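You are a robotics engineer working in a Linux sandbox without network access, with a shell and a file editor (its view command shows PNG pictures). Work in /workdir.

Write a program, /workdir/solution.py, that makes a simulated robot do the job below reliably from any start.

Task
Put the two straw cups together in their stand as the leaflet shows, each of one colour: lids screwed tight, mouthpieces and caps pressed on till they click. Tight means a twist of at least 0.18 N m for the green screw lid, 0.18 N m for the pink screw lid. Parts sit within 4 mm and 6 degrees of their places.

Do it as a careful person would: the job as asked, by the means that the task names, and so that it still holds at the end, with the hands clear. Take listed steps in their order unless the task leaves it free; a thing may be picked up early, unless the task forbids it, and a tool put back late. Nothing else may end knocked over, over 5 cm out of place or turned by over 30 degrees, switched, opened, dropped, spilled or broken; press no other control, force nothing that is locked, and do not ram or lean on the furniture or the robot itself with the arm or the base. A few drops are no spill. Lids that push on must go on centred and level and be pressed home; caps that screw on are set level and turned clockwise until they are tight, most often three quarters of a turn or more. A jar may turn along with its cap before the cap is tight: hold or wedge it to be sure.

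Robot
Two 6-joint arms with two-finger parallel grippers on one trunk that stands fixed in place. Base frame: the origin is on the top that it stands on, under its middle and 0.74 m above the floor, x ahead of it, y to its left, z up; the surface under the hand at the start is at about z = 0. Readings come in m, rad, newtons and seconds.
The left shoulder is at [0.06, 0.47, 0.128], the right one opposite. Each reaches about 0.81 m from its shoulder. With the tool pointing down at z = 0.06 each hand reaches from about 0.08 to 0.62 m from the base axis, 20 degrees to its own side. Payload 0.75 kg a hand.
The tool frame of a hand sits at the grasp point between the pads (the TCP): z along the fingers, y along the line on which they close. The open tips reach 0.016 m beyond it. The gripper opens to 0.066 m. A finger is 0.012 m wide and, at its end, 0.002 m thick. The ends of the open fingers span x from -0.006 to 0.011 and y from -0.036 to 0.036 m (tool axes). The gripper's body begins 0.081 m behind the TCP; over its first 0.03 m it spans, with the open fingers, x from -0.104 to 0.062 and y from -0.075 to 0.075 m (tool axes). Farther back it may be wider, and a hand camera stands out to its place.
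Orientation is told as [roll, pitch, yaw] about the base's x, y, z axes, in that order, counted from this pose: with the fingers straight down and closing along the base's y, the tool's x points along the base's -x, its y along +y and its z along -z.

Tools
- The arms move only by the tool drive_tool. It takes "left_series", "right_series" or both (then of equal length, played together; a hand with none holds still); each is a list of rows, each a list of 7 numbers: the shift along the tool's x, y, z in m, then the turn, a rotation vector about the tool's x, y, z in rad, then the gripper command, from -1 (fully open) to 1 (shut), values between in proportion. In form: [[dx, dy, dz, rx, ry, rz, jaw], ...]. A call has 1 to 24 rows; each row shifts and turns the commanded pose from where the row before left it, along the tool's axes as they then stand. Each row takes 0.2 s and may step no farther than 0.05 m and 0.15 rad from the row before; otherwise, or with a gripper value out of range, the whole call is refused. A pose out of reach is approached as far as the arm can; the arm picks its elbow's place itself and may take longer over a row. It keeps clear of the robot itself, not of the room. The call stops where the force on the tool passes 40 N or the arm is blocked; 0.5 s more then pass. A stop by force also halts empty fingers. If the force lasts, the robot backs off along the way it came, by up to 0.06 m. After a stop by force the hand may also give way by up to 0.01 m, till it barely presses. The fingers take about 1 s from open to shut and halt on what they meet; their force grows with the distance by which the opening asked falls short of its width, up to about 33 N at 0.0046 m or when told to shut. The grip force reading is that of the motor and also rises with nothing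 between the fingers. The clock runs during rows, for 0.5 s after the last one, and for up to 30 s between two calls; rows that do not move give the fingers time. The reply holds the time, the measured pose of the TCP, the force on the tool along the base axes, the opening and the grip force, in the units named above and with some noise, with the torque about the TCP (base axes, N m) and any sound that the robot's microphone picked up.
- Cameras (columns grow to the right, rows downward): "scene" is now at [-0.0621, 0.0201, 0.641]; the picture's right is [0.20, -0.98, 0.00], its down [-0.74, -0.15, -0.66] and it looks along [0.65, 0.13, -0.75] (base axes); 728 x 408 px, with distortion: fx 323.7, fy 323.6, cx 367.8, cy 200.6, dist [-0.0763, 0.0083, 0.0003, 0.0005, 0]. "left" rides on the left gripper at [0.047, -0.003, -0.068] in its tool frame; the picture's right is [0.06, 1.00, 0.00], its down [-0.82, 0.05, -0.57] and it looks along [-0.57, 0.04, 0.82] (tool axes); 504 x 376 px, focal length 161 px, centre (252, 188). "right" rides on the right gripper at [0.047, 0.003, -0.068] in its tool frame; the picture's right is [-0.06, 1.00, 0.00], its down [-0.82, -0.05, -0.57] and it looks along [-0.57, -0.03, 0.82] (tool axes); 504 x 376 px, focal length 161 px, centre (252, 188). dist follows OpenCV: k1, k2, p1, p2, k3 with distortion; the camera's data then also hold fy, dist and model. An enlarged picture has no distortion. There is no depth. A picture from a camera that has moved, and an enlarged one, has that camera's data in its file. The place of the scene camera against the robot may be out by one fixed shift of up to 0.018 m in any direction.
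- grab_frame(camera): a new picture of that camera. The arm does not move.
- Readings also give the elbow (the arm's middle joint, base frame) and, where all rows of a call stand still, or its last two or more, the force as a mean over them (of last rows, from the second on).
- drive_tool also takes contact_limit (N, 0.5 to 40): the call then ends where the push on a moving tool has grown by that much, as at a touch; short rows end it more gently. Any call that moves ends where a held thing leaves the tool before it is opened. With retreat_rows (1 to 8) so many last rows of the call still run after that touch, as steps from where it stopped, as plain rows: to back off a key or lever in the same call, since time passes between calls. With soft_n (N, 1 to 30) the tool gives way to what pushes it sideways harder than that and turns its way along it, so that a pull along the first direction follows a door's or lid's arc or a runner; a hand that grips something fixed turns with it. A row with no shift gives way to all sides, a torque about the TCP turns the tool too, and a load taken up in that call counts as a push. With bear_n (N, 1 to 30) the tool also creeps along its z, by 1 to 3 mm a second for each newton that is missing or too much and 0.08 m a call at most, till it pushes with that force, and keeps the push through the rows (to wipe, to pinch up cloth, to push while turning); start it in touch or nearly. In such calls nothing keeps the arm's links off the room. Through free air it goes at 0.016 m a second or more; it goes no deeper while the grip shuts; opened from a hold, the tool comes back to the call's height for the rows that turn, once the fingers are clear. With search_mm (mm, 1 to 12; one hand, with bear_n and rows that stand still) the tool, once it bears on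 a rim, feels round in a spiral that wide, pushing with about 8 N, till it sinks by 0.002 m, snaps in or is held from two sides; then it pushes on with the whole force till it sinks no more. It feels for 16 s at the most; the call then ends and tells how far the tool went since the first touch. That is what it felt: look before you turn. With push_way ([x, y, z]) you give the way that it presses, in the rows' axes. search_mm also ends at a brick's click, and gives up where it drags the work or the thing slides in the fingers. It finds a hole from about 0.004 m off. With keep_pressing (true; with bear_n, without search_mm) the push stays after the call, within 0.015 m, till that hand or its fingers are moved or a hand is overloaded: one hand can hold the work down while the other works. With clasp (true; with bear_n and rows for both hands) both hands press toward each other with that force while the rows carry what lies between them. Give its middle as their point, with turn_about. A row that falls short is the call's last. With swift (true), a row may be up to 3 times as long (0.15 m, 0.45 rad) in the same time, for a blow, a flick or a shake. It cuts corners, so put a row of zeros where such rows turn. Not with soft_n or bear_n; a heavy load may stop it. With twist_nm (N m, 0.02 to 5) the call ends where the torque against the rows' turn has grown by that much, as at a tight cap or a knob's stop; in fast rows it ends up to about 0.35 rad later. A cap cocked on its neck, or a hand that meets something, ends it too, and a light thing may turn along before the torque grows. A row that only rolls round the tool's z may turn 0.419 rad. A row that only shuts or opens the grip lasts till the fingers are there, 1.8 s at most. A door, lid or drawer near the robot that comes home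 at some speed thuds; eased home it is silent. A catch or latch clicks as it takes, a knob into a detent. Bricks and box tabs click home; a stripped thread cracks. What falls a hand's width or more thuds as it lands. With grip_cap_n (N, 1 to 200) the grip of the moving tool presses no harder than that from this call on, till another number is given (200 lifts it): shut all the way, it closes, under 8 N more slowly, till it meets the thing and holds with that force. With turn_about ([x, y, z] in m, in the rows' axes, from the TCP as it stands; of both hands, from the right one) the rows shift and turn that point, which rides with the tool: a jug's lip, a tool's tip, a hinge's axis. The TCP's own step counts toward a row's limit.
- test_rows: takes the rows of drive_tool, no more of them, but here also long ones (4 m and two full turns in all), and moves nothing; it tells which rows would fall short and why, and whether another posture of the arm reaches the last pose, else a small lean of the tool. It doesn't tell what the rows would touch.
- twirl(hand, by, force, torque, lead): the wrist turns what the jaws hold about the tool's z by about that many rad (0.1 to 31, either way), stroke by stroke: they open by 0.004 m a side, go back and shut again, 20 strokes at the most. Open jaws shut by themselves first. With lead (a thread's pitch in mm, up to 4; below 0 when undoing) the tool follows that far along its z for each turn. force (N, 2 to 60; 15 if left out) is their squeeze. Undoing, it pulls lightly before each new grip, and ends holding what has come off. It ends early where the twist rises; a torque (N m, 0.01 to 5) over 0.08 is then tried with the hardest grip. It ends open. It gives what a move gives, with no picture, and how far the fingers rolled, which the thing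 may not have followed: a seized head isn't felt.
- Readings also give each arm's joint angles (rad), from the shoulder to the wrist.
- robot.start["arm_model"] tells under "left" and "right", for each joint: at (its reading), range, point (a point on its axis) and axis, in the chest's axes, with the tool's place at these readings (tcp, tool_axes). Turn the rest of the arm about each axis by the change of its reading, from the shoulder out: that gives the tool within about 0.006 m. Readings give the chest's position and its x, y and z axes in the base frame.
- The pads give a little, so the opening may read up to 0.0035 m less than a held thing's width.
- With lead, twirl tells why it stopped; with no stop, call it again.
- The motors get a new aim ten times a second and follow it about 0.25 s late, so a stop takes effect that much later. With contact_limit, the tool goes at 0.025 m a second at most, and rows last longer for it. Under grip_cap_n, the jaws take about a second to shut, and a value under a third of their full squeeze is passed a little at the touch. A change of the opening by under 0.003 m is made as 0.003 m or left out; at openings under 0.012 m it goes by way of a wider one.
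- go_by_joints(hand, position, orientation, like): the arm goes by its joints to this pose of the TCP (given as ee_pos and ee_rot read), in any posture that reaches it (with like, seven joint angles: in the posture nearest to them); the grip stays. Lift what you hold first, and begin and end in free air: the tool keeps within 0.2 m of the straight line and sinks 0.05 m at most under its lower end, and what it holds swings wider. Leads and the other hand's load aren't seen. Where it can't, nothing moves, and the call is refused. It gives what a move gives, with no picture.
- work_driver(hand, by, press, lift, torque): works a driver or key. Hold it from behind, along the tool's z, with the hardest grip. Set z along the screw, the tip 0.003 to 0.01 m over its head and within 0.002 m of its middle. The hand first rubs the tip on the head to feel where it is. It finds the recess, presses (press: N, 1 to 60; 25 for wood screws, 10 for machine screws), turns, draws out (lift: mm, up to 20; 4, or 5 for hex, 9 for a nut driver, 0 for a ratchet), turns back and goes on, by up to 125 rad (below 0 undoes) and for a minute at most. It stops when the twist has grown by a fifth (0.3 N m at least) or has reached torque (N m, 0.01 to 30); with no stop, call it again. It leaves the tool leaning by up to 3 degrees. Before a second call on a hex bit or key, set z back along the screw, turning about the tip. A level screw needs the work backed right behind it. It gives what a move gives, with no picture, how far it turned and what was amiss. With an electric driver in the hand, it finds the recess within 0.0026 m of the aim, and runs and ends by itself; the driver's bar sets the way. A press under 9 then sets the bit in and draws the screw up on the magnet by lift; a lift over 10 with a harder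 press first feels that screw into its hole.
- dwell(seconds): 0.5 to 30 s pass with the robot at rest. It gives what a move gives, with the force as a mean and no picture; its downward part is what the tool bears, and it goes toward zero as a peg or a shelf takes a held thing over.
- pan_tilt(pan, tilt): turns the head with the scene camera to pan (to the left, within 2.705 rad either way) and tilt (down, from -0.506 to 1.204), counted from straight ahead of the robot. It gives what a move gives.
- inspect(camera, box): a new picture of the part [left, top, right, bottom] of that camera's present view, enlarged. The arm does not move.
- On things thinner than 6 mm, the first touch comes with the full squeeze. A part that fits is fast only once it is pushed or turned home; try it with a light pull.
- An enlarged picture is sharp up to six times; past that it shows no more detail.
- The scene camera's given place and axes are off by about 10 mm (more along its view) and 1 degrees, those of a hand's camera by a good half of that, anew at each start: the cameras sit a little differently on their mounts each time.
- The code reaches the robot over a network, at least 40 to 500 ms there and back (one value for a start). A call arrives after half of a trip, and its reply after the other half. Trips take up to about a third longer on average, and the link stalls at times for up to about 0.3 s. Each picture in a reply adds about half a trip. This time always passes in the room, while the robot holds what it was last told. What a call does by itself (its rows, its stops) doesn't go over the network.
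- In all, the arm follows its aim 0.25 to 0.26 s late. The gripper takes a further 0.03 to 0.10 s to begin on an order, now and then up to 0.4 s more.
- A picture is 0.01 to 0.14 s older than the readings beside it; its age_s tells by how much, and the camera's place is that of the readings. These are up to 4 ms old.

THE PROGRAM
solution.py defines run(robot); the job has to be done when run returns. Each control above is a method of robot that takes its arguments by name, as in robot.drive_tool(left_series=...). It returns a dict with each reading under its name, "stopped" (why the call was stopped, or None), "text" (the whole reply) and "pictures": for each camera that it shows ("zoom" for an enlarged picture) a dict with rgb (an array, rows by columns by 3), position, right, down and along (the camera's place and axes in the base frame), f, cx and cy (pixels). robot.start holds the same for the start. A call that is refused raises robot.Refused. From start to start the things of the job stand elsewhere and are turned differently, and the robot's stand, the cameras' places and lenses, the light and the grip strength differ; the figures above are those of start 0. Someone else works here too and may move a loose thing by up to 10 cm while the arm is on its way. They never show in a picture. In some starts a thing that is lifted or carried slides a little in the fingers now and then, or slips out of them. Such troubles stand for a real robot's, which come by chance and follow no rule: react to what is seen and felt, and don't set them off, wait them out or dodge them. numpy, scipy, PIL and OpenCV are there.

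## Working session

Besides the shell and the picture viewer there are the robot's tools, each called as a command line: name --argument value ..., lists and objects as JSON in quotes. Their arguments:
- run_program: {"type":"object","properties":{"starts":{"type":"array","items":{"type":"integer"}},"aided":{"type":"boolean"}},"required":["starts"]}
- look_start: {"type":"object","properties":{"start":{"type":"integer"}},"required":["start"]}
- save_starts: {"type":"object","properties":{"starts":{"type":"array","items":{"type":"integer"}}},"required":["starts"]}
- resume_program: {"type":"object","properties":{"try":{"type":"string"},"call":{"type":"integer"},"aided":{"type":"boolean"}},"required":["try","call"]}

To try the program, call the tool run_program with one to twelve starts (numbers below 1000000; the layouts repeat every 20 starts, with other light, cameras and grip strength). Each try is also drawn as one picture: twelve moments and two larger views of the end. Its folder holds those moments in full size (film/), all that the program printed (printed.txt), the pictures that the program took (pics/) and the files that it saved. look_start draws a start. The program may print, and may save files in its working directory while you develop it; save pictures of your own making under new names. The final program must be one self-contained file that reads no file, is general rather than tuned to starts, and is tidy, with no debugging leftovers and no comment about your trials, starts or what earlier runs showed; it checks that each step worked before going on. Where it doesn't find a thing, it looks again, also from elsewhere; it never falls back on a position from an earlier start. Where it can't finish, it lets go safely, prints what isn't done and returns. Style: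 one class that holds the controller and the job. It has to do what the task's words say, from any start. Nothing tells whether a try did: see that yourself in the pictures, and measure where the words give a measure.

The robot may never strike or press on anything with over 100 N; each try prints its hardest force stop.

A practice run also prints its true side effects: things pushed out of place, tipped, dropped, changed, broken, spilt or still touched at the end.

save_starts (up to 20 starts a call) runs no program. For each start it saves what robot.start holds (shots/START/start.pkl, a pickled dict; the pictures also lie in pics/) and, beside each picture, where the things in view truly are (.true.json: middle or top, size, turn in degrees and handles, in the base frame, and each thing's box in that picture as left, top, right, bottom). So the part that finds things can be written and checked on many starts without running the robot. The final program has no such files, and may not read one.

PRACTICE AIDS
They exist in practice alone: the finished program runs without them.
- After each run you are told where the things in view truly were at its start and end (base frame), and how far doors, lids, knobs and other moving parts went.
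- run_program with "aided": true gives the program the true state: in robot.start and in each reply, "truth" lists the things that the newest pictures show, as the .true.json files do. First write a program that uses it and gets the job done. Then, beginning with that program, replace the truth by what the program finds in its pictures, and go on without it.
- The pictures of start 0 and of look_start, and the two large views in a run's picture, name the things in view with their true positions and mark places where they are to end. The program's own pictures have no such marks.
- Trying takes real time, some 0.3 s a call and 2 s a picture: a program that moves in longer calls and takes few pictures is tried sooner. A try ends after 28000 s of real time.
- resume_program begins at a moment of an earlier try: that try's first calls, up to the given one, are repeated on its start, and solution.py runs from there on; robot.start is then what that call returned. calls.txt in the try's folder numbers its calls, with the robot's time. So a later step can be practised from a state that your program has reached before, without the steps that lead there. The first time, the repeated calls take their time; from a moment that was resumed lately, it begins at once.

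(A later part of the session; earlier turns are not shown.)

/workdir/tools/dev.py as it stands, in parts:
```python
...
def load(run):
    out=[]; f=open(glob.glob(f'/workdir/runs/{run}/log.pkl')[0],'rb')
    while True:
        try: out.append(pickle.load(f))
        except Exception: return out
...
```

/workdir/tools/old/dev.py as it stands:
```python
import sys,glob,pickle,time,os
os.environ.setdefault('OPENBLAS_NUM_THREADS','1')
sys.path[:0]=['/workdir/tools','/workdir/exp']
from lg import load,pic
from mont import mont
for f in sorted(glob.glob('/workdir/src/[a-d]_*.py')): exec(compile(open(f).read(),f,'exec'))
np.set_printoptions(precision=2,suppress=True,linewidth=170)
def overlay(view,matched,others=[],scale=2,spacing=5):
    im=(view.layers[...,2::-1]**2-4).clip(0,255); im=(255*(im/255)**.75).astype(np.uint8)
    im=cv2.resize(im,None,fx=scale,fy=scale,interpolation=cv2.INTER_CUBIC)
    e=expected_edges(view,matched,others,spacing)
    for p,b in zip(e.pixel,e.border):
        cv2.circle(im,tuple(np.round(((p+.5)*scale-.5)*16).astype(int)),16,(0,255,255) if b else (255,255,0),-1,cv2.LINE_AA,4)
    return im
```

run_program --starts '[410,411,412,413,414,415,416,417,418,419]'

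```text
start 410: the program ran to its end; ended at 1090 s after 851 calls; force stops 0; side effects: none; picture: runs/051_start410/film.png
truly, at the start (base frame, m): green cup middle [0.235, -0.005, 0.055], turned 27.0 degrees; green handle ring middle [0.497, 0.288, 0.024], turned -36.0 degrees; green valve straw middle [0.373, 0.125, 0.027], turned 15.0 degrees; pink cup middle [0.232, -0.246, 0.055], turned 167.0 degrees; pink handle ring middle [0.438, -0.335, 0.039], turned -90.0 degrees; pink valve straw middle [0.203, -0.137, 0.057], turned -26.0 degrees; green screw lid middle [0.105, 0.09, 0.014], turned -69.0 degrees; green mouthpiece middle [0.261, -0.081, 0.017], turned -155.0 degrees; green dust cap middle [0.27, 0.146, 0.031], turned -40.0 degrees; pink screw lid middle [0.275, -0.34, 0.023], turned -90.0 degrees; pink mouthpiece middle [0.207, -0.355, 0.008], turned 154.0 degrees; pink dust cap middle [0.523, -0.353, 0.022], turned 156.0 degrees; yellow t-shirt middle [0.336, 0.568, 0.032], its own corners (two of the hem, then the upper outer ends) [[0.34, 0.489, 0.001], [0.332, 0.561, 0.001], [0.434, 0.617, 0.001], [0.259, 0.513, 0.001]], the middle of its top edge [0.359, 0.652, 0.005], 21% lying open; white cup stand middle [0.36, -0.05, 0.024], turned -90.0 degrees; straw cup board middle [0.36, -0.05, 0.044], turned -90.0 degrees
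truly, at the end (base frame, m): green cup middle [0.361, 0.019, 0.065], turned 36.0 degrees; green handle ring middle [0.36, 0.019, 0.074], turned -90.0 degrees; pink cup middle [0.359, -0.118, 0.065], turned 160.0 degrees; pink handle ring middle [0.36, -0.117, 0.074], turned -90.0 degrees; green screw lid middle [0.361, 0.019, 0.111], turned 160.0 degrees; green dust cap middle [0.361, 0.019, 0.145], turned 86.0 degrees; pink screw lid middle [0.359, -0.118, 0.111], turned 106.0 degrees; pink dust cap middle [0.359, -0.118, 0.145], turned -78.0 degrees; yellow t-shirt middle [0.336, 0.568, 0.032], its own corners (two of the hem, then the upper outer ends) [[0.34, 0.489, 0.001], [0.332, 0.561, 0.001], [0.434, 0.617, 0.001], [0.259, 0.513, 0.001]], the middle of its top edge [0.359, 0.652, 0.005], 21% lying open

start 411: the program ran to its end; ended at 1126 s after 945 calls; force stops 0; side effects: none; picture: runs/051_start411/film.png
truly, at the start (base frame, m): green cup middle [0.26, 0.138, 0.055], turned -4.0 degrees; green handle ring middle [0.532, 0.299, 0.024], turned -80.0 degrees; green valve straw middle [0.198, 0.012, 0.057], turned -4.0 degrees; pink cup middle [0.103, -0.045, 0.046], turned 116.0 degrees; pink handle ring middle [0.438, -0.285, 0.039], turned -90.0 degrees; pink valve straw middle [0.452, -0.053, 0.027], turned 43.0 degrees; green screw lid middle [0.381, 0.336, 0.023], turned -78.0 degrees; green mouthpiece middle [0.181, 0.189, 0.008], turned -66.0 degrees; green dust cap middle [0.456, 0.118, 0.031], turned 37.0 degrees; pink screw lid middle [0.275, -0.29, 0.023], turned -90.0 degrees; pink mouthpiece middle [0.19, 0.258, 0.008], turned 0.0 degrees; pink dust cap middle [0.191, -0.257, 0.022], turned -31.0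 degrees; white cup stand middle [0.36, 0.0, 0.024], turned -90.0 degrees; straw cup board middle [0.36, 0.0, 0.044], turned -90.0 degrees; straw cup leaflet middle [0.641, -0.006, 0.133], turned -89.0 degrees
truly, at the end (base frame, m): green cup middle [0.359, 0.07, 0.065], turned 5.0 degrees; green handle ring middle [0.359, 0.07, 0.074], turned -90.0 degrees; pink cup middle [0.359, -0.068, 0.065], turned 82.0 degrees; pink handle ring middle [0.358, -0.068, 0.074], turned -89.0 degrees; green screw lid middle [0.359, 0.07, 0.111], turned 69.0 degrees; green dust cap middle [0.359, 0.07, 0.145], turned -112.0 degrees; pink screw lid middle [0.359, -0.068, 0.111], turned 88.0 degrees; pink dust cap middle [0.359, -0.068, 0.145], turned -99.0 degrees; yellow t-shirt middle [0.336, 0.618, 0.032], its own corners (two of the hem, then the upper outer ends) [[0.34, 0.539, 0.001], [0.332, 0.611, 0.001], [0.434, 0.667, 0.001], [0.259, 0.563, 0.001]], the middle of its top edge [0.359, 0.702, 0.005], 21% lying open

start 412: the program ran to its end; ended at 1247 s after 893 calls; force stops 0; side effects: none; picture: runs/051_start412/film.png
truly, at the start (base frame, m): green cup middle [0.351, 0.23, 0.055], turned 63.0 degrees; green handle ring middle [0.495, 0.425, 0.016], turned -6.0 degrees; green valve straw middle [0.196, 0.304, 0.057], turned 53.0 degrees; pink cup middle [0.464, 0.094, 0.055], turned 93.0 degrees; pink handle ring middle [0.438, -0.235, 0.039], turned -90.0 degrees; pink valve straw middle [0.37, -0.116, 0.027], turned 29.0 degrees; green screw lid middle [0.306, 0.329, 0.023], turned -45.0 degrees; green mouthpiece middle [0.188, 0.119, 0.008], turned 10.0 degrees; green dust cap middle [0.263, 0.062, 0.031], turned 13.0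 degrees; pink screw lid middle [0.275, -0.24, 0.023], turned -90.0 degrees; pink mouthpiece middle [0.185, 0.193, 0.008], turned -28.0 degrees; pink dust cap middle [0.523, -0.244, 0.022], turned -12.0 degrees; white cup stand middle [0.36, 0.05, 0.024], turned -90.0 degrees; straw cup board middle [0.36, 0.05, 0.044], turned -90.0 degrees; straw cup leaflet middle [0.641, 0.063, 0.133], turned -91.0 degrees
truly, at the end (base frame, m): green cup middle [0.359, 0.12, 0.065], turned 57.0 degrees; green handle ring middle [0.36, 0.118, 0.074], turned -91.0 degrees; pink cup middle [0.359, -0.018, 0.065], turned 76.0 degrees; pink handle ring middle [0.359, -0.018, 0.074], turned -90.0 degrees; green screw lid middle [0.359, 0.12, 0.111], turned 121.0 degrees; green dust cap middle [0.359, 0.12, 0.145], turned 30.0 degrees; pink screw lid middle [0.359, -0.018, 0.111], turned 76.0 degrees; pink dust cap middle [0.359, -0.018, 0.145], turned -83.0 degrees; yellow t-shirt middle [0.335, 0.668, 0.032], its own corners (two of the hem, then the upper outer ends) [[0.34, 0.589, 0.001], [0.332, 0.661, 0.001], [0.434, 0.717, 0.001], [0.259, 0.613, 0.001]], the middle of its top edge [0.358, 0.752, 0.005], 21% lying open

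start 413: the program ran to its end; ended at 1159 s after 900 calls; force stops 0; side effects: none; picture: runs/051_start413/film.png
truly, at the start (base frame, m): green cup middle [0.078, 0.113, 0.046], turned 124.0 degrees; green handle ring middle [0.348, 0.317, 0.022], turned -125.0 degrees; green valve straw middle [0.164, 0.013, 0.057], turned -90.0 degrees; pink cup middle [0.283, -0.445, 0.046], turned -78.0 degrees; pink handle ring middle [0.388, -0.335, 0.039], turned -90.0 degrees; pink valve straw middle [0.44, -0.085, 0.027], turned -93.0 degrees; green screw lid middle [0.316, 0.189, 0.023], turned 103.0 degrees; green dust cap middle [0.143, -0.106, 0.022], turned 180.0 degrees; pink screw lid middle [0.225, -0.34, 0.023], turned -90.0 degrees; pink mouthpiece middle [0.201, 0.172, 0.017], turned 74.0 degrees; pink dust cap middle [0.309, -0.335, 0.031], turned 3.0 degrees; white cup stand middle [0.31, -0.05, 0.024], turned -90.0 degrees; straw cup board middle [0.31, -0.05, 0.044], turned -90.0 degrees; straw cup leaflet middle [0.588, -0.066, 0.133], turned -89.0 degrees
truly, at the end (base frame, m): green cup middle [0.308, 0.018, 0.065], turned 155.0 degrees; green handle ring middle [0.309, 0.018, 0.074], turned -91.0 degrees; pink cup middle [0.31, -0.119, 0.065], turned -22.0 degrees; pink handle ring middle [0.311, -0.119, 0.074], turned -89.0 degrees; green screw lid middle [0.308, 0.018, 0.111], turned -2.0 degrees; green dust cap middle [0.308, 0.018, 0.145], turned -88.0 degrees; pink screw lid middle [0.31, -0.119, 0.111], turned 103.0 degrees; pink mouthpiece middle [0.309, -0.119, 0.146], turned 63.0 degrees; pink dust cap middle [0.31, -0.119, 0.145], turned -27.0 degrees; yellow t-shirt middle [0.285, 0.568, 0.032],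 its own corners (two of the hem, then the upper outer ends) [[0.29, 0.489, 0.001], [0.282, 0.561, 0.001], [0.384, 0.617, 0.001], [0.209, 0.513, 0.001]], the middle of its top edge [0.308, 0.652, 0.005], 21% lying open

start 414: the program ran to its end; ended at 1300 s after 866 calls; force stops 0; side effects: none; picture: runs/051_start414/film.png
truly, at the start (base frame, m): green cup middle [0.482, 0.229, 0.055], turned -19.0 degrees; green handle ring middle [0.442, 0.38, 0.019], turned -57.0 degrees; green valve straw middle [0.221, 0.007, 0.021], turned 89.0 degrees; pink cup middle [0.329, -0.202, 0.055], turned 66.0 degrees; pink handle ring middle [0.438, -0.285, 0.039], turned -90.0 degrees; pink valve straw middle [0.219, -0.045, 0.024], turned 84.0 degrees; green screw lid middle [0.123, 0.271, 0.014], turned 159.0 degrees; green mouthpiece middle [0.257, 0.125, 0.017], turned 5.0 degrees; green dust cap middle [0.179, 0.157, 0.022], turned -7.0 degrees; pink screw lid middle [0.275, -0.29, 0.023], turned -90.0 degrees; pink mouthpiece middle [0.282, -0.042, 0.017], turned -163.0 degrees; pink dust cap middle [0.19, -0.326, 0.022], turned -102.0 degrees; white cup stand middle [0.36, 0.0, 0.024], turned -90.0 degrees; straw cup board middle [0.36, 0.0, 0.044], turned -90.0 degrees; straw cup leaflet middle [0.635, 0.0, 0.133], turned -90.0 degrees
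truly, at the end (base frame, m): green cup middle [0.359, 0.07, 0.065], turned -45.0 degrees; green handle ring middle [0.359, 0.07, 0.074], turned -90.0 degrees; pink cup middle [0.36, -0.067, 0.065], turned 75.0 degrees; pink handle ring middle [0.36, -0.067, 0.074], turned -90.0 degrees; green screw lid middle [0.359, 0.07, 0.111], turned -2.0 degrees; green dust cap middle [0.359, 0.07, 0.145], turned 45.0 degrees; pink screw lid middle [0.36, -0.067, 0.111], turned 93.0 degrees; pink dust cap middle [0.36, -0.067, 0.145], turned -53.0 degrees; yellow t-shirt middle [0.335, 0.618, 0.032], its own corners (two of the hem, then the upper outer ends) [[0.34, 0.539, 0.001], [0.332, 0.611, 0.001], [0.434, 0.667, 0.001], [0.259, 0.563, 0.001]], the middle of its top edge [0.358, 0.702, 0.005], 21% lying open

start 415: the program ran to its end; ended at 1163 s after 863 calls; force stops 0; side effects: none; picture: runs/051_start415/film.png
truly, at the start (base frame, m): green cup middle [0.203, 0.204, 0.055], turned 87.0 degrees; green handle ring middle [0.318, 0.435, 0.019], turned 128.0 degrees; green valve straw middle [0.447, 0.136, 0.024], turned -126.0 degrees; pink cup middle [0.21, -0.086, 0.055], turned 83.0 degrees; pink handle ring middle [0.388, -0.235, 0.039], turned -90.0 degrees; pink valve straw middle [0.445, 0.046, 0.024], turned -57.0 degrees; green screw lid middle [0.125, 0.182, 0.014], turned -179.0 degrees; green mouthpiece middle [0.329, -0.143, 0.017], turned 14.0 degrees; green dust cap middle [0.474, 0.306, 0.022], turned -70.0 degrees; pink screw lid middle [0.225, -0.24, 0.023], turned -90.0 degrees; pink mouthpiece middle [0.33, -0.302, 0.017], turned 167.0 degrees; pink dust cap middle [0.139, -0.188, 0.022], turned -83.0 degrees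; white cup stand middle [0.31, 0.05, 0.024], turned -90.0 degrees; straw cup board middle [0.31, 0.05, 0.044], turned -90.0 degrees; straw cup leaflet middle [0.585, 0.05, 0.133], turned -90.0 degrees
truly, at the end (base frame, m): green cup middle [0.309, 0.119, 0.065], turned 99.0 degrees; green handle ring middle [0.308, 0.119, 0.074], turned 90.0 degrees; pink cup middle [0.309, -0.017, 0.065], turned 71.0 degrees; pink handle ring middle [0.31, -0.017, 0.074], turned -90.0 degrees; green screw lid middle [0.309, 0.119, 0.111], turned 15.0 degrees; green dust cap middle [0.309, 0.119, 0.145], turned 97.0 degrees; pink screw lid middle [0.309, -0.017, 0.111], turned -7.0 degrees; pink dust cap middle [0.309, -0.017, 0.145], turned -99.0 degrees; yellow t-shirt middle [0.285, 0.668, 0.032], its own corners (two of the hem, then the upper outer ends) [[0.29, 0.589, 0.001], [0.282, 0.661, 0.001], [0.384, 0.717, 0.001], [0.209, 0.613, 0.001]], the middle of its top edge [0.308, 0.752, 0.005], 21% lying open

start 416: the program ran to its end; ended at 1484 s after 971 calls; force stops 0; side effects: none; picture: runs/051_start416/film.png
truly, at the start (base frame, m): green cup middle [0.25, 0.222, 0.055], turned -49.0 degrees; green handle ring middle [0.326, 0.423, 0.028], turned -70.0 degrees; green valve straw middle [0.463, 0.196, 0.018], turned -32.0 degrees; pink cup middle [0.536, -0.215, 0.046], turned 14.0 degrees; pink handle ring middle [0.388, -0.235, 0.039], turned -90.0 degrees; pink valve straw middle [0.192, -0.329, 0.057], turned -161.0 degrees; green screw lid middle [0.116, 0.288, 0.014], turned -105.0 degrees; green mouthpiece middle [0.451, 0.126, 0.012], turned -46.0 degrees; green dust cap middle [0.468, 0.384, 0.025], turned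 30.0 degrees; pink screw lid middle [0.225, -0.24, 0.023], turned -90.0 degrees; pink mouthpiece middle [0.161, 0.046, 0.011], turned 146.0 degrees; pink dust cap middle [0.233, 0.069, 0.031], turned 6.0 degrees; white cup stand middle [0.31, 0.05, 0.024], turned -90.0 degrees; straw cup board middle [0.31, 0.05, 0.044], turned -90.0 degrees; straw cup leaflet middle [0.585, 0.05, 0.133], turned -90.0 degrees
truly, at the end (base frame, m): green cup middle [0.308, 0.115, 0.065], turned -48.0 degrees; green handle ring middle [0.309, 0.115, 0.074], turned -92.0 degrees; pink cup middle [0.306, -0.021, 0.065], turned -111.0 degrees; pink handle ring middle [0.306, -0.021, 0.074], turned 91.0 degrees; green screw lid middle [0.308, 0.115, 0.111], turned 86.0 degrees; green dust cap middle [0.308, 0.115, 0.145], turned 32.0 degrees; pink screw lid middle [0.306, -0.021, 0.111], turned -179.0 degrees; pink dust cap middle [0.306, -0.021, 0.145], turned -106.0 degrees; yellow t-shirt middle [0.285, 0.668, 0.032], its own corners (two of the hem, then the upper outer ends) [[0.29, 0.589, 0.001], [0.282, 0.661, 0.001], [0.384, 0.717, 0.001], [0.209, 0.613, 0.001]], the middle of its top edge [0.308, 0.752, 0.005], 21% lying open

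start 417: the program ran to its end; ended at 1015 s after 874 calls; force stops 0; side effects: none; picture: runs/051_start417/film.png
truly, at the start (base frame, m): green cup middle [0.298, 0.218, 0.055], turned -116.0 degrees; green handle ring middle [0.367, 0.436, 0.019], turned 36.0 degrees; green valve straw middle [0.459, 0.165, 0.018], turned -16.0 degrees; pink cup middle [0.193, -0.089, 0.055], turned -110.0 degrees; pink handle ring middle [0.388, -0.235, 0.039], turned -90.0 degrees; pink valve straw middle [0.41, 0.018, 0.027], turned -48.0 degrees; green screw lid middle [0.075, 0.234, 0.014], turned -8.0 degrees; green mouthpiece middle [0.301, -0.135, 0.017], turned -11.0 degrees; green dust cap middle [0.131, 0.32, 0.022], turned 170.0 degrees; pink screw lid middle [0.225, -0.24, 0.023], turned -90.0 degrees; pink mouthpiece middle [0.263, 0.29, 0.017], turned -65.0 degrees; pink dust cap middle [0.146, -0.286, 0.022], turned -9.0 degrees; white cup stand middle [0.31, 0.05, 0.024], turned -90.0 degrees; straw cup board middle [0.31, 0.05, 0.044], turned -90.0 degrees; straw cup leaflet middle [0.594, 0.031, 0.133], turned -90.0 degrees
truly, at the end (base frame, m): green cup middle [0.309, 0.118, 0.065], turned -127.0 degrees; green handle ring middle [0.309, 0.118, 0.074], turned -90.0 degrees; pink cup middle [0.309, -0.02, 0.065], turned -119.0 degrees; pink handle ring middle [0.308, -0.02, 0.074], turned -90.0 degrees; green screw lid middle [0.309, 0.118, 0.111], turned -161.0 degrees; green dust cap middle [0.309, 0.118, 0.145], turned 107.0 degrees; pink screw lid middle [0.309, -0.02, 0.111], turned -2.0 degrees; pink dust cap middle [0.309, -0.02, 0.145], turned -92.0 degrees; yellow t-shirt middle [0.286, 0.668, 0.032], its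 own corners (two of the hem, then the upper outer ends) [[0.29, 0.589, 0.001], [0.282, 0.661, 0.001], [0.384, 0.717, 0.001], [0.209, 0.613, 0.001]], the middle of its top edge [0.309, 0.752, 0.005], 21% lying open

start 418: the program ran to its end; ended at 1311 s after 844 calls; force stops 0; side effects: none; picture: runs/051_start418/film.png
truly, at the start (base frame, m): green cup middle [0.278, 0.218, 0.055], turned -102.0 degrees; green handle ring middle [0.509, 0.381, 0.024], turned -72.0 degrees; green valve straw middle [0.509, 0.231, 0.021], turned -90.0 degrees; pink cup middle [0.092, -0.042, 0.046], turned -89.0 degrees; pink handle ring middle [0.438, -0.235, 0.039], turned -90.0 degrees; pink valve straw middle [0.383, -0.127, 0.027], turned 123.0 degrees; green screw lid middle [0.233, 0.325, 0.023], turned 154.0 degrees; green mouthpiece middle [0.182, -0.084, 0.008], turned 99.0 degrees; green dust cap middle [0.24, 0.131, 0.031], turned -76.0 degrees; pink screw lid middle [0.275, -0.24, 0.023], turned -90.0 degrees; pink mouthpiece middle [0.205, -0.044, 0.008], turned -69.0 degrees; pink dust cap middle [0.175, -0.246, 0.022], turned 141.0 degrees; white cup stand middle [0.36, 0.05, 0.024], turned -90.0 degrees; straw cup board middle [0.36, 0.05, 0.044], turned -90.0 degrees; straw cup leaflet middle [0.639, 0.068, 0.133], turned -91.0 degrees
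truly, at the end (base frame, m): green cup middle [0.359, 0.12, 0.065], turned -97.0 degrees; green handle ring middle [0.359, 0.12, 0.074], turned -89.0 degrees; pink cup middle [0.359, -0.017, 0.065], turned -124.0 degrees; pink handle ring middle [0.359, -0.017, 0.074], turned -90.0 degrees; pink valve straw middle [0.133, 0.054, 0.018], turned 102.0 degrees; green screw lid middle [0.359, 0.12, 0.111], turned -40.0 degrees; green dust cap middle [0.359, 0.12, 0.145], turned 101.0 degrees; pink screw lid middle [0.275, -0.24, 0.023], turned -90.0 degrees; pink mouthpiece middle [0.204, -0.043, 0.008], turned -73.0 degrees; pink dust cap middle [0.175, -0.246, 0.022], turned 141.0 degrees; yellow t-shirt middle [0.335, 0.668, 0.032], its own corners (two of the hem, then the upper outer ends) [[0.34, 0.589, 0.001], [0.332, 0.661, 0.001], [0.434, 0.717, 0.001], [0.259, 0.613, 0.001]], the middle of its top edge [0.358, 0.752, 0.005], 21% lying open
Not done: the pink valve straw (something is in the way to the pink valve straw).
Not done: the pink screw lid (not begun).
Not done: the pink mouthpiece (not begun).
Not done: the pink dust cap (not begun).

start 419: the program ran to its end; ended at 1046 s after 891 calls; force stops 0; side effects: none; picture: runs/051_start419/film.png
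truly, at the start (base frame, m): green cup middle [0.088, 0.261, 0.029], turned 94.0 degrees; green handle ring middle [0.388, 0.335, 0.039], turned -90.0 degrees; green valve straw middle [0.409, 0.099, 0.027], turned 130.0 degrees; pink cup middle [0.314, -0.123, 0.055], turned -110.0 degrees; pink handle ring middle [0.388, -0.235, 0.039], turned -90.0 degrees; pink valve straw middle [0.168, -0.017, 0.057], turned -159.0 degrees; green screw lid middle [0.253, 0.217, 0.023], turned 18.0 degrees; green mouthpiece middle [0.182, 0.171, 0.017], turned -135.0 degrees; green dust cap middle [0.287, 0.342, 0.031], turned 174.0 degrees; pink screw lid middle [0.225, -0.24, 0.023], turned -90.0 degrees; pink mouthpiece middle [0.438, -0.05, 0.017], turned -113.0 degrees; pink dust cap middle [0.43, 0.017, 0.031], turned 138.0 degrees; white cup stand middle [0.31, 0.05, 0.024], turned -90.0 degrees; straw cup board middle [0.31, 0.05, 0.044], turned -90.0 degrees; straw cup leaflet middle [0.585, 0.05, 0.133], turned -90.0 degrees
truly, at the end (base frame, m): green cup middle [0.309, 0.118, 0.065], turned -132.0 degrees; green handle ring middle [0.309, 0.118, 0.074], turned -90.0 degrees; pink cup middle [0.309, -0.019, 0.065], turned -103.0 degrees; pink handle ring middle [0.309, -0.018, 0.074], turned -90.0 degrees; green screw lid middle [0.309, 0.118, 0.111], turned 176.0 degrees; green dust cap middle [0.309, 0.118, 0.145], turned 59.0 degrees; pink screw lid middle [0.309, -0.019, 0.111], turned 3.0 degrees; pink mouthpiece middle [0.309, -0.019, 0.146], turned -107.0 degrees; pink dust cap middle [0.309, -0.019, 0.145], turned 38.0 degrees; yellow t-shirt middle [0.286, 0.668, 0.032], its own corners (two of the hem, then the upper outer ends) [[0.29, 0.589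, 0.001], [0.282, 0.661, 0.001], [0.384, 0.717, 0.001], [0.209, 0.613, 0.001]], the middle of its top edge [0.309, 0.752, 0.005], 21% lying open
```

```bash
cd /workdir; python3 tools/fin.py surveys '051_*'; cat tools/n.sh; tools/n.sh 049_start318 345 420 'settle' | cut -c1-220
```

```text
051_start410 14 [] [ 45  50  51  49  55  43  40 113 113  83  65  68  68]
051_start411 15 [(776, 803)] [ 47  59  57  55  55  45  50 124 116  89  74  27  71  68]
051_start412 15 [(50, 64)] [ 45  14  54  54  47  55  39  43 121 115  80  69  73  76]
051_start413 15 [] [ 47  51  58  48  54  40  41 109 109  42  78  74  74  67]
051_start414 14 [] [ 47  54  53  50  51  46  44 118 124  71  71  65  64]
051_start415 14 [] [ 45  48  54  49  48  41  46 110 112  87  70  70  75]
051_start416 14 [] [ 46  51  58  49  55  43  40 134 174  66  95  75  77]
051_start417 14 [] [ 44  50  53  53  49  48  43 115 113  75  77  75  71]
051_start418 23 [(54, 70), (338, 367), (367, 376), (376, 385), (385, 394), (394, 403), (403, 412), (412, 438), (438, 464), (464, 485), (485, 508), (508, 534), (534, 556)] [ 49  16  48  55  56  62  47  29   9   9   9   9   9  26  26  21  23  26
  22 126  82  77]
051_start419 14 [] [ 46  63  54  49  53  44  36 116 115  82  78  69  78]
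#!/bin/bash
# n.sh RUN FROM TO [exclude-regex]
sed 's/  */ /g' /workdir/runs/$1/notes.txt | awk -F'[[ ]' -v a=$2 -v b=$3 '!/^\[/ || ($2>=a && $2<=b)' | grep -Ev "${4:-settle|slid|lower}" | cut -c1-170
[349 o81] stand [-0.14 -0.05 -0. -0. -0. 0.01]
[349 o82] plan pink valve straw right 5.77 1.60 2.27 inf tilt 2.94 80.00 (STOPOVER [0.15 0.1 0. ] 75.00) 7.00 20.00 0
[353 o84] measure [-0.3 -0.17 -0.09 0.11 -0.08 -0.17] pink valve straw 0.89 136 0.57 40 
[353 o84] rival [ 402.49 -134.64 27.6 ] 74.84 43.40 41.20
[353 o84] pick moved [ 0.53 -0.3 -1.31 0.51 -2.2 0.82] 10.39 10.80
[354 o84] slid [-0.61 -0.88 -0.68 -0.06 -0.09 0.08]
[355 o84] slid [-0.26 -0.97 -0.49 -0.21 0.01 0.03]
[363 o84] gripped 4.80 7.00 14.00
[364 o84] slid [ 0.26 1.49 7.88 0.67 -0.25 0.07]
[365 o85] measure [-0.17 0.06 -0.24 -0.03 -0.12 -0.09] pink valve straw 0.91 68 0.95 21 
[365 o85] in hand [ 0.26 0.21 -0.46 1.19 0.4 -0.31] 14.95
[365 o85] put down pink valve straw [144.44 60.85 24.57]
[368 o85] slid [-2.35 0.09 -0.29 0.24 0.52 0.11]
[377 o85] slid [-1.02 1.14 10.1 0.9 0.25 0.05]
[377 o85] checkpoint 538.00
[383 o85] stand [-0.14 -0.03 -0. -0. -0. 0. ]
[383 o85] found pink valve straw [131.3 42.52 18.58] 74.40 True 0.92 0.01 1.00
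[383 o86] plan pink valve straw right 0.45 0.00 0.09 0.36 tilt 24.40 50.00 10.00 23.00 0
[386 o88] measure [0.33 0.05 0.75 0.07 0.27 0.13] pink valve straw 0.93 122 0.87 46 
[386 o88] pick moved [ 0.1 -0.16 -0.58 0.48 -0.11 0.16] 20.81 20.21
[387 o88] slid [ 0.12 6.73 -4.51 1.14 0.22 -0.05]
[388 o88] slid [ 0.5 12.57 -18.34 1. 0.65 0.02]
[388 o88] TROUBLE something is in the way to the pink valve straw
[392 o88] slid [ 1.75 1.62 0.26 -0.2 0.03 -0.07]
[392 o88] checkpoint 561.90
[397 o88] stand [-0.14 -0.04 -0. -0. -0. 0.01]
[397 o89] plan pink valve straw right 2.21 0.00 1.71 0.50 tilt 14.83 60.00 10.00 23.00 0
[400 o91] measure [0.45 0.24 0.64 0.08 0.29 0.11] pink valve straw 0.89 107 0.93 42 
[400 o91] rival [131.39 42.52 18.22] 74.93 41.60 41.60
[400 o91] pick moved [ 0.13 -0.03 -0.32 0.09 -0. 0.09] 20.47 20.13
[401 o91] slid [ 0.33 -1.01 -2.74 -0.19 0. -0.33]
[402 o91] slid [-1.17 -0.88 -2.62 -0.07 -0.05 -0.25]
[406 o91] gripped 8.00 10.00 14.80
[407 o91] slid [-0.47 1.38 -3.13 0.88 -0.04 0.04]
[408 o92] measure [ 1.3 0.52 0.56 0.05 0.19 -0.03] pink valve straw 1.00 4 1.00 10 
[408 o92] in hand [ 0.57 -0.07 5.3 -0.03 -0.39 0.23] 11.46
[412 o94] measure [-0.18 -0.29 -0.03 -0.1 -0.27 -0.11] pink valve straw 1.00 42 0.91 53 
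[412 o94] off pink valve straw [ 1.72 1.12 104.73] 0.57 8.48 mate [ 1.21 -67.68 19.33] 0.10
[413 o94] slid [-1.22 -1.19 -4.15 -0.3 -0.19 -0.07]
[415 o96] measure [-0.15 -0.08 0.15 -0.16 -0.22 -0.07] pink valve straw 1.00 26 0.92 87 
[415 o96] off pink valve straw [ 1.11 1.17 20.37] 0.61 12.15 mate [ 1.17 -67.77 19.33] 0.15
[415 o96] lower [ -1.11 -1.17 -14.37] 8.20 (-0.70 0.30 2.10)
[416 o96] lower [ -0.06 -0.7 -12.85] 6.60 (1.60 1.20 1.50)
[417 o96] lower [ 1.11 0.14 -11.02] 6.50 (3.00 2.30 1.20)
[418 o96] lower [ 1.1 0.15 -10.73] 8.00 (1.10 -0.50 2.00)
[419 o96] lower [ 0.95 -0.17 -9.77] 8.80 (0.60 0.30 1.80)
[420 o96] lower [ 0.79 -0.3 -6.32] 7.10 (-3.40 -1.90 1.50)
```

View /workdir/runs/051_start418/film.png

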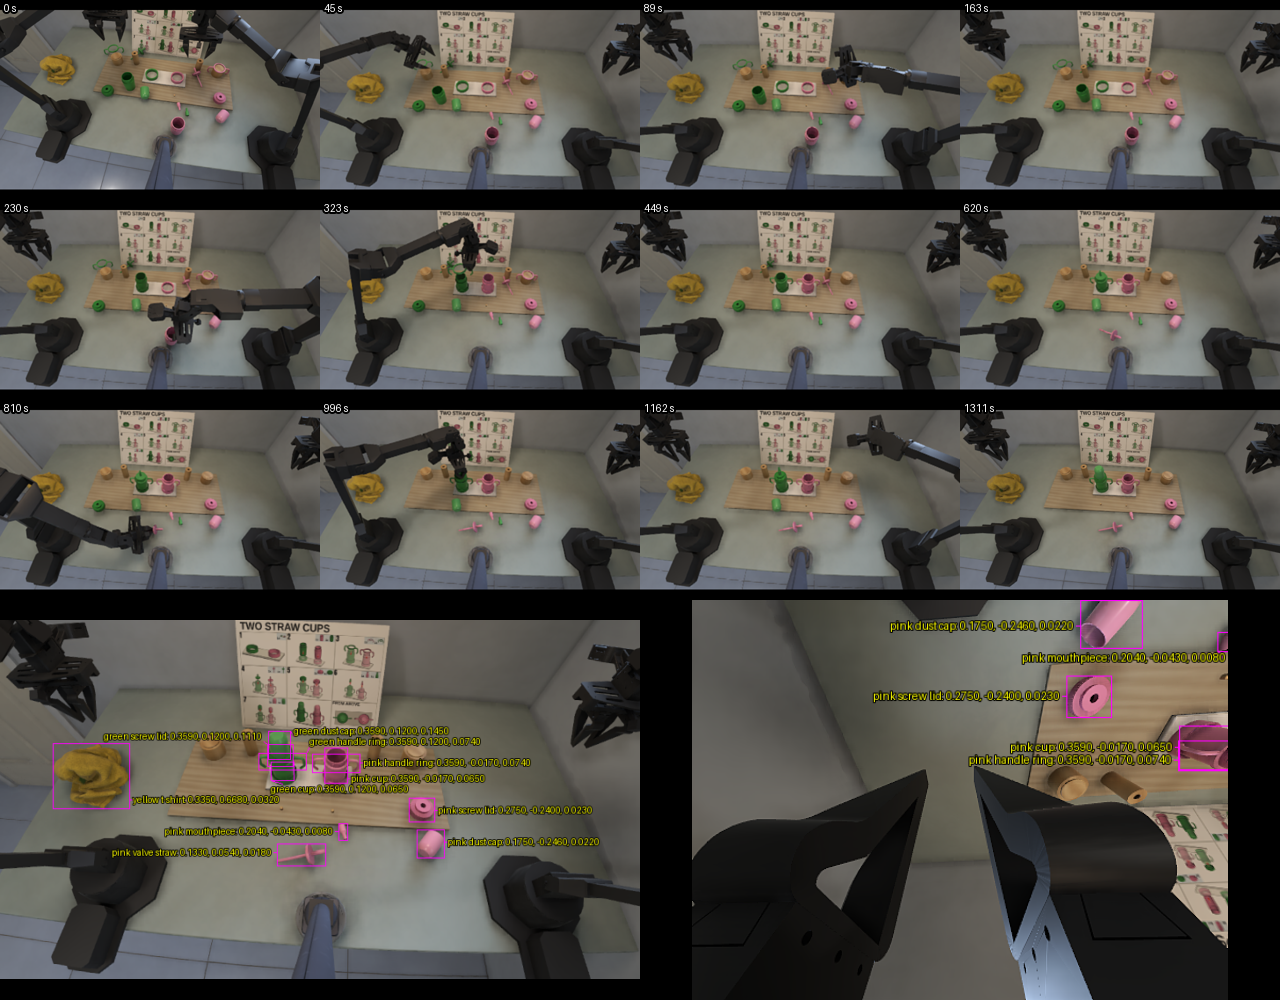

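```bash
cd /workdir && cat tools/t20.py; cd tools; PYTHONPATH=. python3 - <<'E'
import pickle
f=open('/workdir/runs/049_start318/log.pkl','rb');i=-1
while True:
    try: n,k,r=pickle.load(f)
    except Exception: break
    i+=1
    t=r.get('time',0)
    if 384<t<393 and n=='drive_tool':
        print(i,n,t,r['stopped'],r['right_ee_pos'],r['right_ee_rot'],r['right_contact_force'],r['right_joint angles'] if 'right_joint angles' in r else '', '\n   ',r['text'][:400].replace('\n',' | '))
E
cd ..; sed -n 338,440p runs/051_start418/calls.txt | awk '{printf "%s:%s:%s ", $1,$2,substr($4,1,1)}'; python3 tools/fin.py span pics/x1.png 051_start418:342:366 051_start418:371:375 051_start418:380:384 051_start418:416:437 051_start418:442:463
```

```text
from dev import *
L=load(sys.argv[1])
for a in sys.argv[2:]:
    lo,hi=map(int,a.split('-'))
    for i in range(lo,hi+1):
        n,k,r=L[i]
        if n!='drive_tool': print(i,n); continue
        s='left' if 'left_series' in k else 'right'
        print(i,len(k[s+'_series']),'t%.1f'%r['time'],np.array(r[s+'_ee_pos'])*1e3,r[s+'_contact_force'],'gap %.1f'%(r[s+'_finger_gap']*1e3),'sq',r[s+'_grasp_force'],{x:y for x,y in k.items() if 'series' not in x},r['stopped'],r.get('heard'))
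274 drive_tool 384.4 None [0.2849, -0.4725, 0.2869] [0.033, -0.051, 0.037] [1.5, 0.5, 1.0] [-0.044, -0.454, 0.0, 1.815, 0.038, 1.733, -0.075] 
    time: 384.4 | left_ee_pos: [0.5446, 0.1882, 0.0374] | left_ee_rot: [0.379, -0.183, -0.665] | left_contact_force: [1.0, -1.4, 2.6] | left_torque: [0.01, -0.02, 0.0] | left_finger_gap: 0.0232 | left_grasp_force: 0.0 | left_joint angles: [0.658, 0.7, 0.0, 1.21, -0.429, 1.089, 0.202] | left_elbow: [0.249, 0.324, 0.3191] | right_ee_pos: [0.2849, -0.4725, 0.2869] | right_ee_rot: [0.033, -0.051, 0.037] | right_contact_force: 
275 drive_tool 385.5 None [0.2848, -0.4725, 0.2869] [0.033, -0.051, 0.037] [1.8, 1.0, 1.4] [-0.044, -0.454, 0.0, 1.815, 0.038, 1.733, -0.075] 
    time: 385.5 | left_ee_pos: [0.5453, 0.1898, 0.0375] | left_ee_rot: [0.379, -0.18, -0.665] | left_contact_force: [-5.2, 3.4, -0.1] | left_torque: [-0.05, -0.11, -0.08] | left_finger_gap: 0.0232 | left_grasp_force: 0.1 | left_joint angles: [0.654, 0.698, 0.0, 1.21, -0.429, 1.091, 0.197] | left_elbow: [0.2491, 0.325, 0.3192] | right_ee_pos: [0.2848, -0.4725, 0.2869] | right_ee_rot: [0.033, -0.051, 0.037] | right_contact_f
276 drive_tool 386.6 None [0.2847, -0.4725, 0.2869] [0.033, -0.051, 0.037] [2.1, 0.1, 0.3] [-0.044, -0.454, 0.0, 1.815, 0.038, 1.733, -0.075] 
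    time: 386.6 | left_ee_pos: [0.5461, 0.1916, 0.0387] | left_ee_rot: [0.38, -0.177, -0.659] | left_contact_force: [-5.4, 4.3, -0.9] | left_torque: [-0.06, -0.17, -0.09] | left_finger_gap: 0.0232 | left_grasp_force: 0.0 | left_joint angles: [0.653, 0.698, 0.0, 1.204, -0.428, 1.098, 0.197] | left_elbow: [0.25, 0.3251, 0.3189] | right_ee_pos: [0.2847, -0.4725, 0.2869] | right_ee_rot: [0.033, -0.051, 0.037] | right_contact_f
277 drive_tool 387.7 None [0.2847, -0.4725, 0.2869] [0.033, -0.051, 0.037] [1.5, -0.1, 0.6] [-0.044, -0.454, 0.0, 1.815, 0.038, 1.733, -0.075] 
    time: 387.7 | left_ee_pos: [0.5468, 0.1912, 0.0409] | left_ee_rot: [0.38, -0.18, -0.658] | left_contact_force: [-6.2, 5.7, 0.4] | left_torque: [-0.05, -0.13, -0.06] | left_finger_gap: 0.0232 | left_grasp_force: 0.0 | left_joint angles: [0.653, 0.7, 0.0, 1.197, -0.428, 1.103, 0.197] | left_elbow: [0.25, 0.3251, 0.3189] | right_ee_pos: [0.2847, -0.4725, 0.2869] | right_ee_rot: [0.033, -0.051, 0.037] | right_contact_force
278 drive_tool 389.7 None [0.2846, -0.4726, 0.2869] [0.033, -0.051, 0.037] [1.4, 0.1, -0.2] [-0.044, -0.456, 0.0, 1.815, 0.038, 1.733, -0.075] 
    time: 389.7 | left_ee_pos: [0.5477, 0.1897, 0.041] | left_ee_rot: [0.38, -0.176, -0.658] | left_contact_force: [-3.4, 2.2, 0.6] | left_mean force: [-3.8, 3.22, 0.35] | left_torque: [-0.12, -0.05, -0.08] | left_finger_gap: 0.0076 | left_grasp_force: 16.9 | left_joint angles: [0.654, 0.705, 0.0, 1.185, -0.426, 1.112, 0.194] | left_elbow: [0.2499, 0.324, 0.3181] | right_ee_pos: [0.2846, -0.4726, 0.2869] | right_ee_rot: [0
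279 drive_tool 391.8 None [0.2847, -0.4722, 0.2866] [0.033, -0.051, 0.037] [1.9, 0.9, 0.9] [-0.044, -0.456, 0.0, 1.817, 0.038, 1.733, -0.075] 
    time: 391.8 | left_ee_pos: [0.5484, 0.1894, 0.0811] | left_ee_rot: [0.382, -0.155, -0.656] | left_contact_force: [1.7, 0.5, -3.3] | left_torque: [-0.1, -0.19, -0.06] | left_finger_gap: 0.0076 | left_grasp_force: 16.8 | left_joint angles: [0.654, 0.682, 0.0, 1.086, -0.405, 1.243, 0.134] | left_elbow: [0.2469, 0.327, 0.3231] | right_ee_pos: [0.2847, -0.4722, 0.2866] | right_ee_rot: [0.033, -0.051, 0.037] | right_contact_
338:520.3:i 339:520.7:i 340:521.1:i 341:521.6:i 342:526.9:d 343:531.1:d 344:531.4:i 345:531.9:g 346:534.5:d 347:536.5:d 348:537.7:d 349:538.9:d 350:541.3:d 351:543.5:d 352:543.8:i 353:548.0:d 354:551.4:d 355:553.8:d 356:555.0:d 357:556.2:d 358:557.4:d 359:558.6:d 360:559.8:d 361:561.0:d 362:562.2:d 363:563.8:d 364:566.3:d 365:569.7:d 366:572.9:d 367:573.2:i 368:573.7:i 369:574.1:i 370:574.6:i 371:581.1:d 372:581.4:i 373:581.9:g 374:583.5:d 375:588.8:d 376:589.1:i 377:589.6:i 378:590.0:i 379:590.5:i 380:596.9:d 381:597.2:i 382:597.7:g 383:599.4:d 384:604.6:d 385:604.9:i 386:605.4:i 387:605.8:i 388:606.2:i 389:612.6:d 390:612.9:i 391:613.3:g 392:615.2:d 393:620.4:d 394:620.7:i 395:621.2:i 396:621.6:i 397:622.0:i 398:628.6:d 399:628.9:i 400:629.3:g 401:631.4:d 402:636.7:d 403:637.0:i 404:637.4:i 405:637.8:i 406:638.3:i 407:644.6:d 408:644.8:i 409:645.3:g 410:647.0:d 411:652.2:d 412:652.5:i 413:653.1:i 414:653.5:i 415:653.9:i 416:659.7:d 417:660.0:i 418:660.5:g 419:663.0:d 420:665.0:d 421:666.2:d 422:667.4:d 423:670.3:d 424:672.5:d 425:672.9:i 426:678.0:d 427:683.2:d 428:687.8:d 429:690.4:d 430:691.6:d 431:692.8:d 432:694.0:d 433:695.6:d 434:698.2:d 435:703.4:d 436:708.4:d 437:710.2:d 438:710.5:i 439:711.0:i 440:711.4:i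 
```

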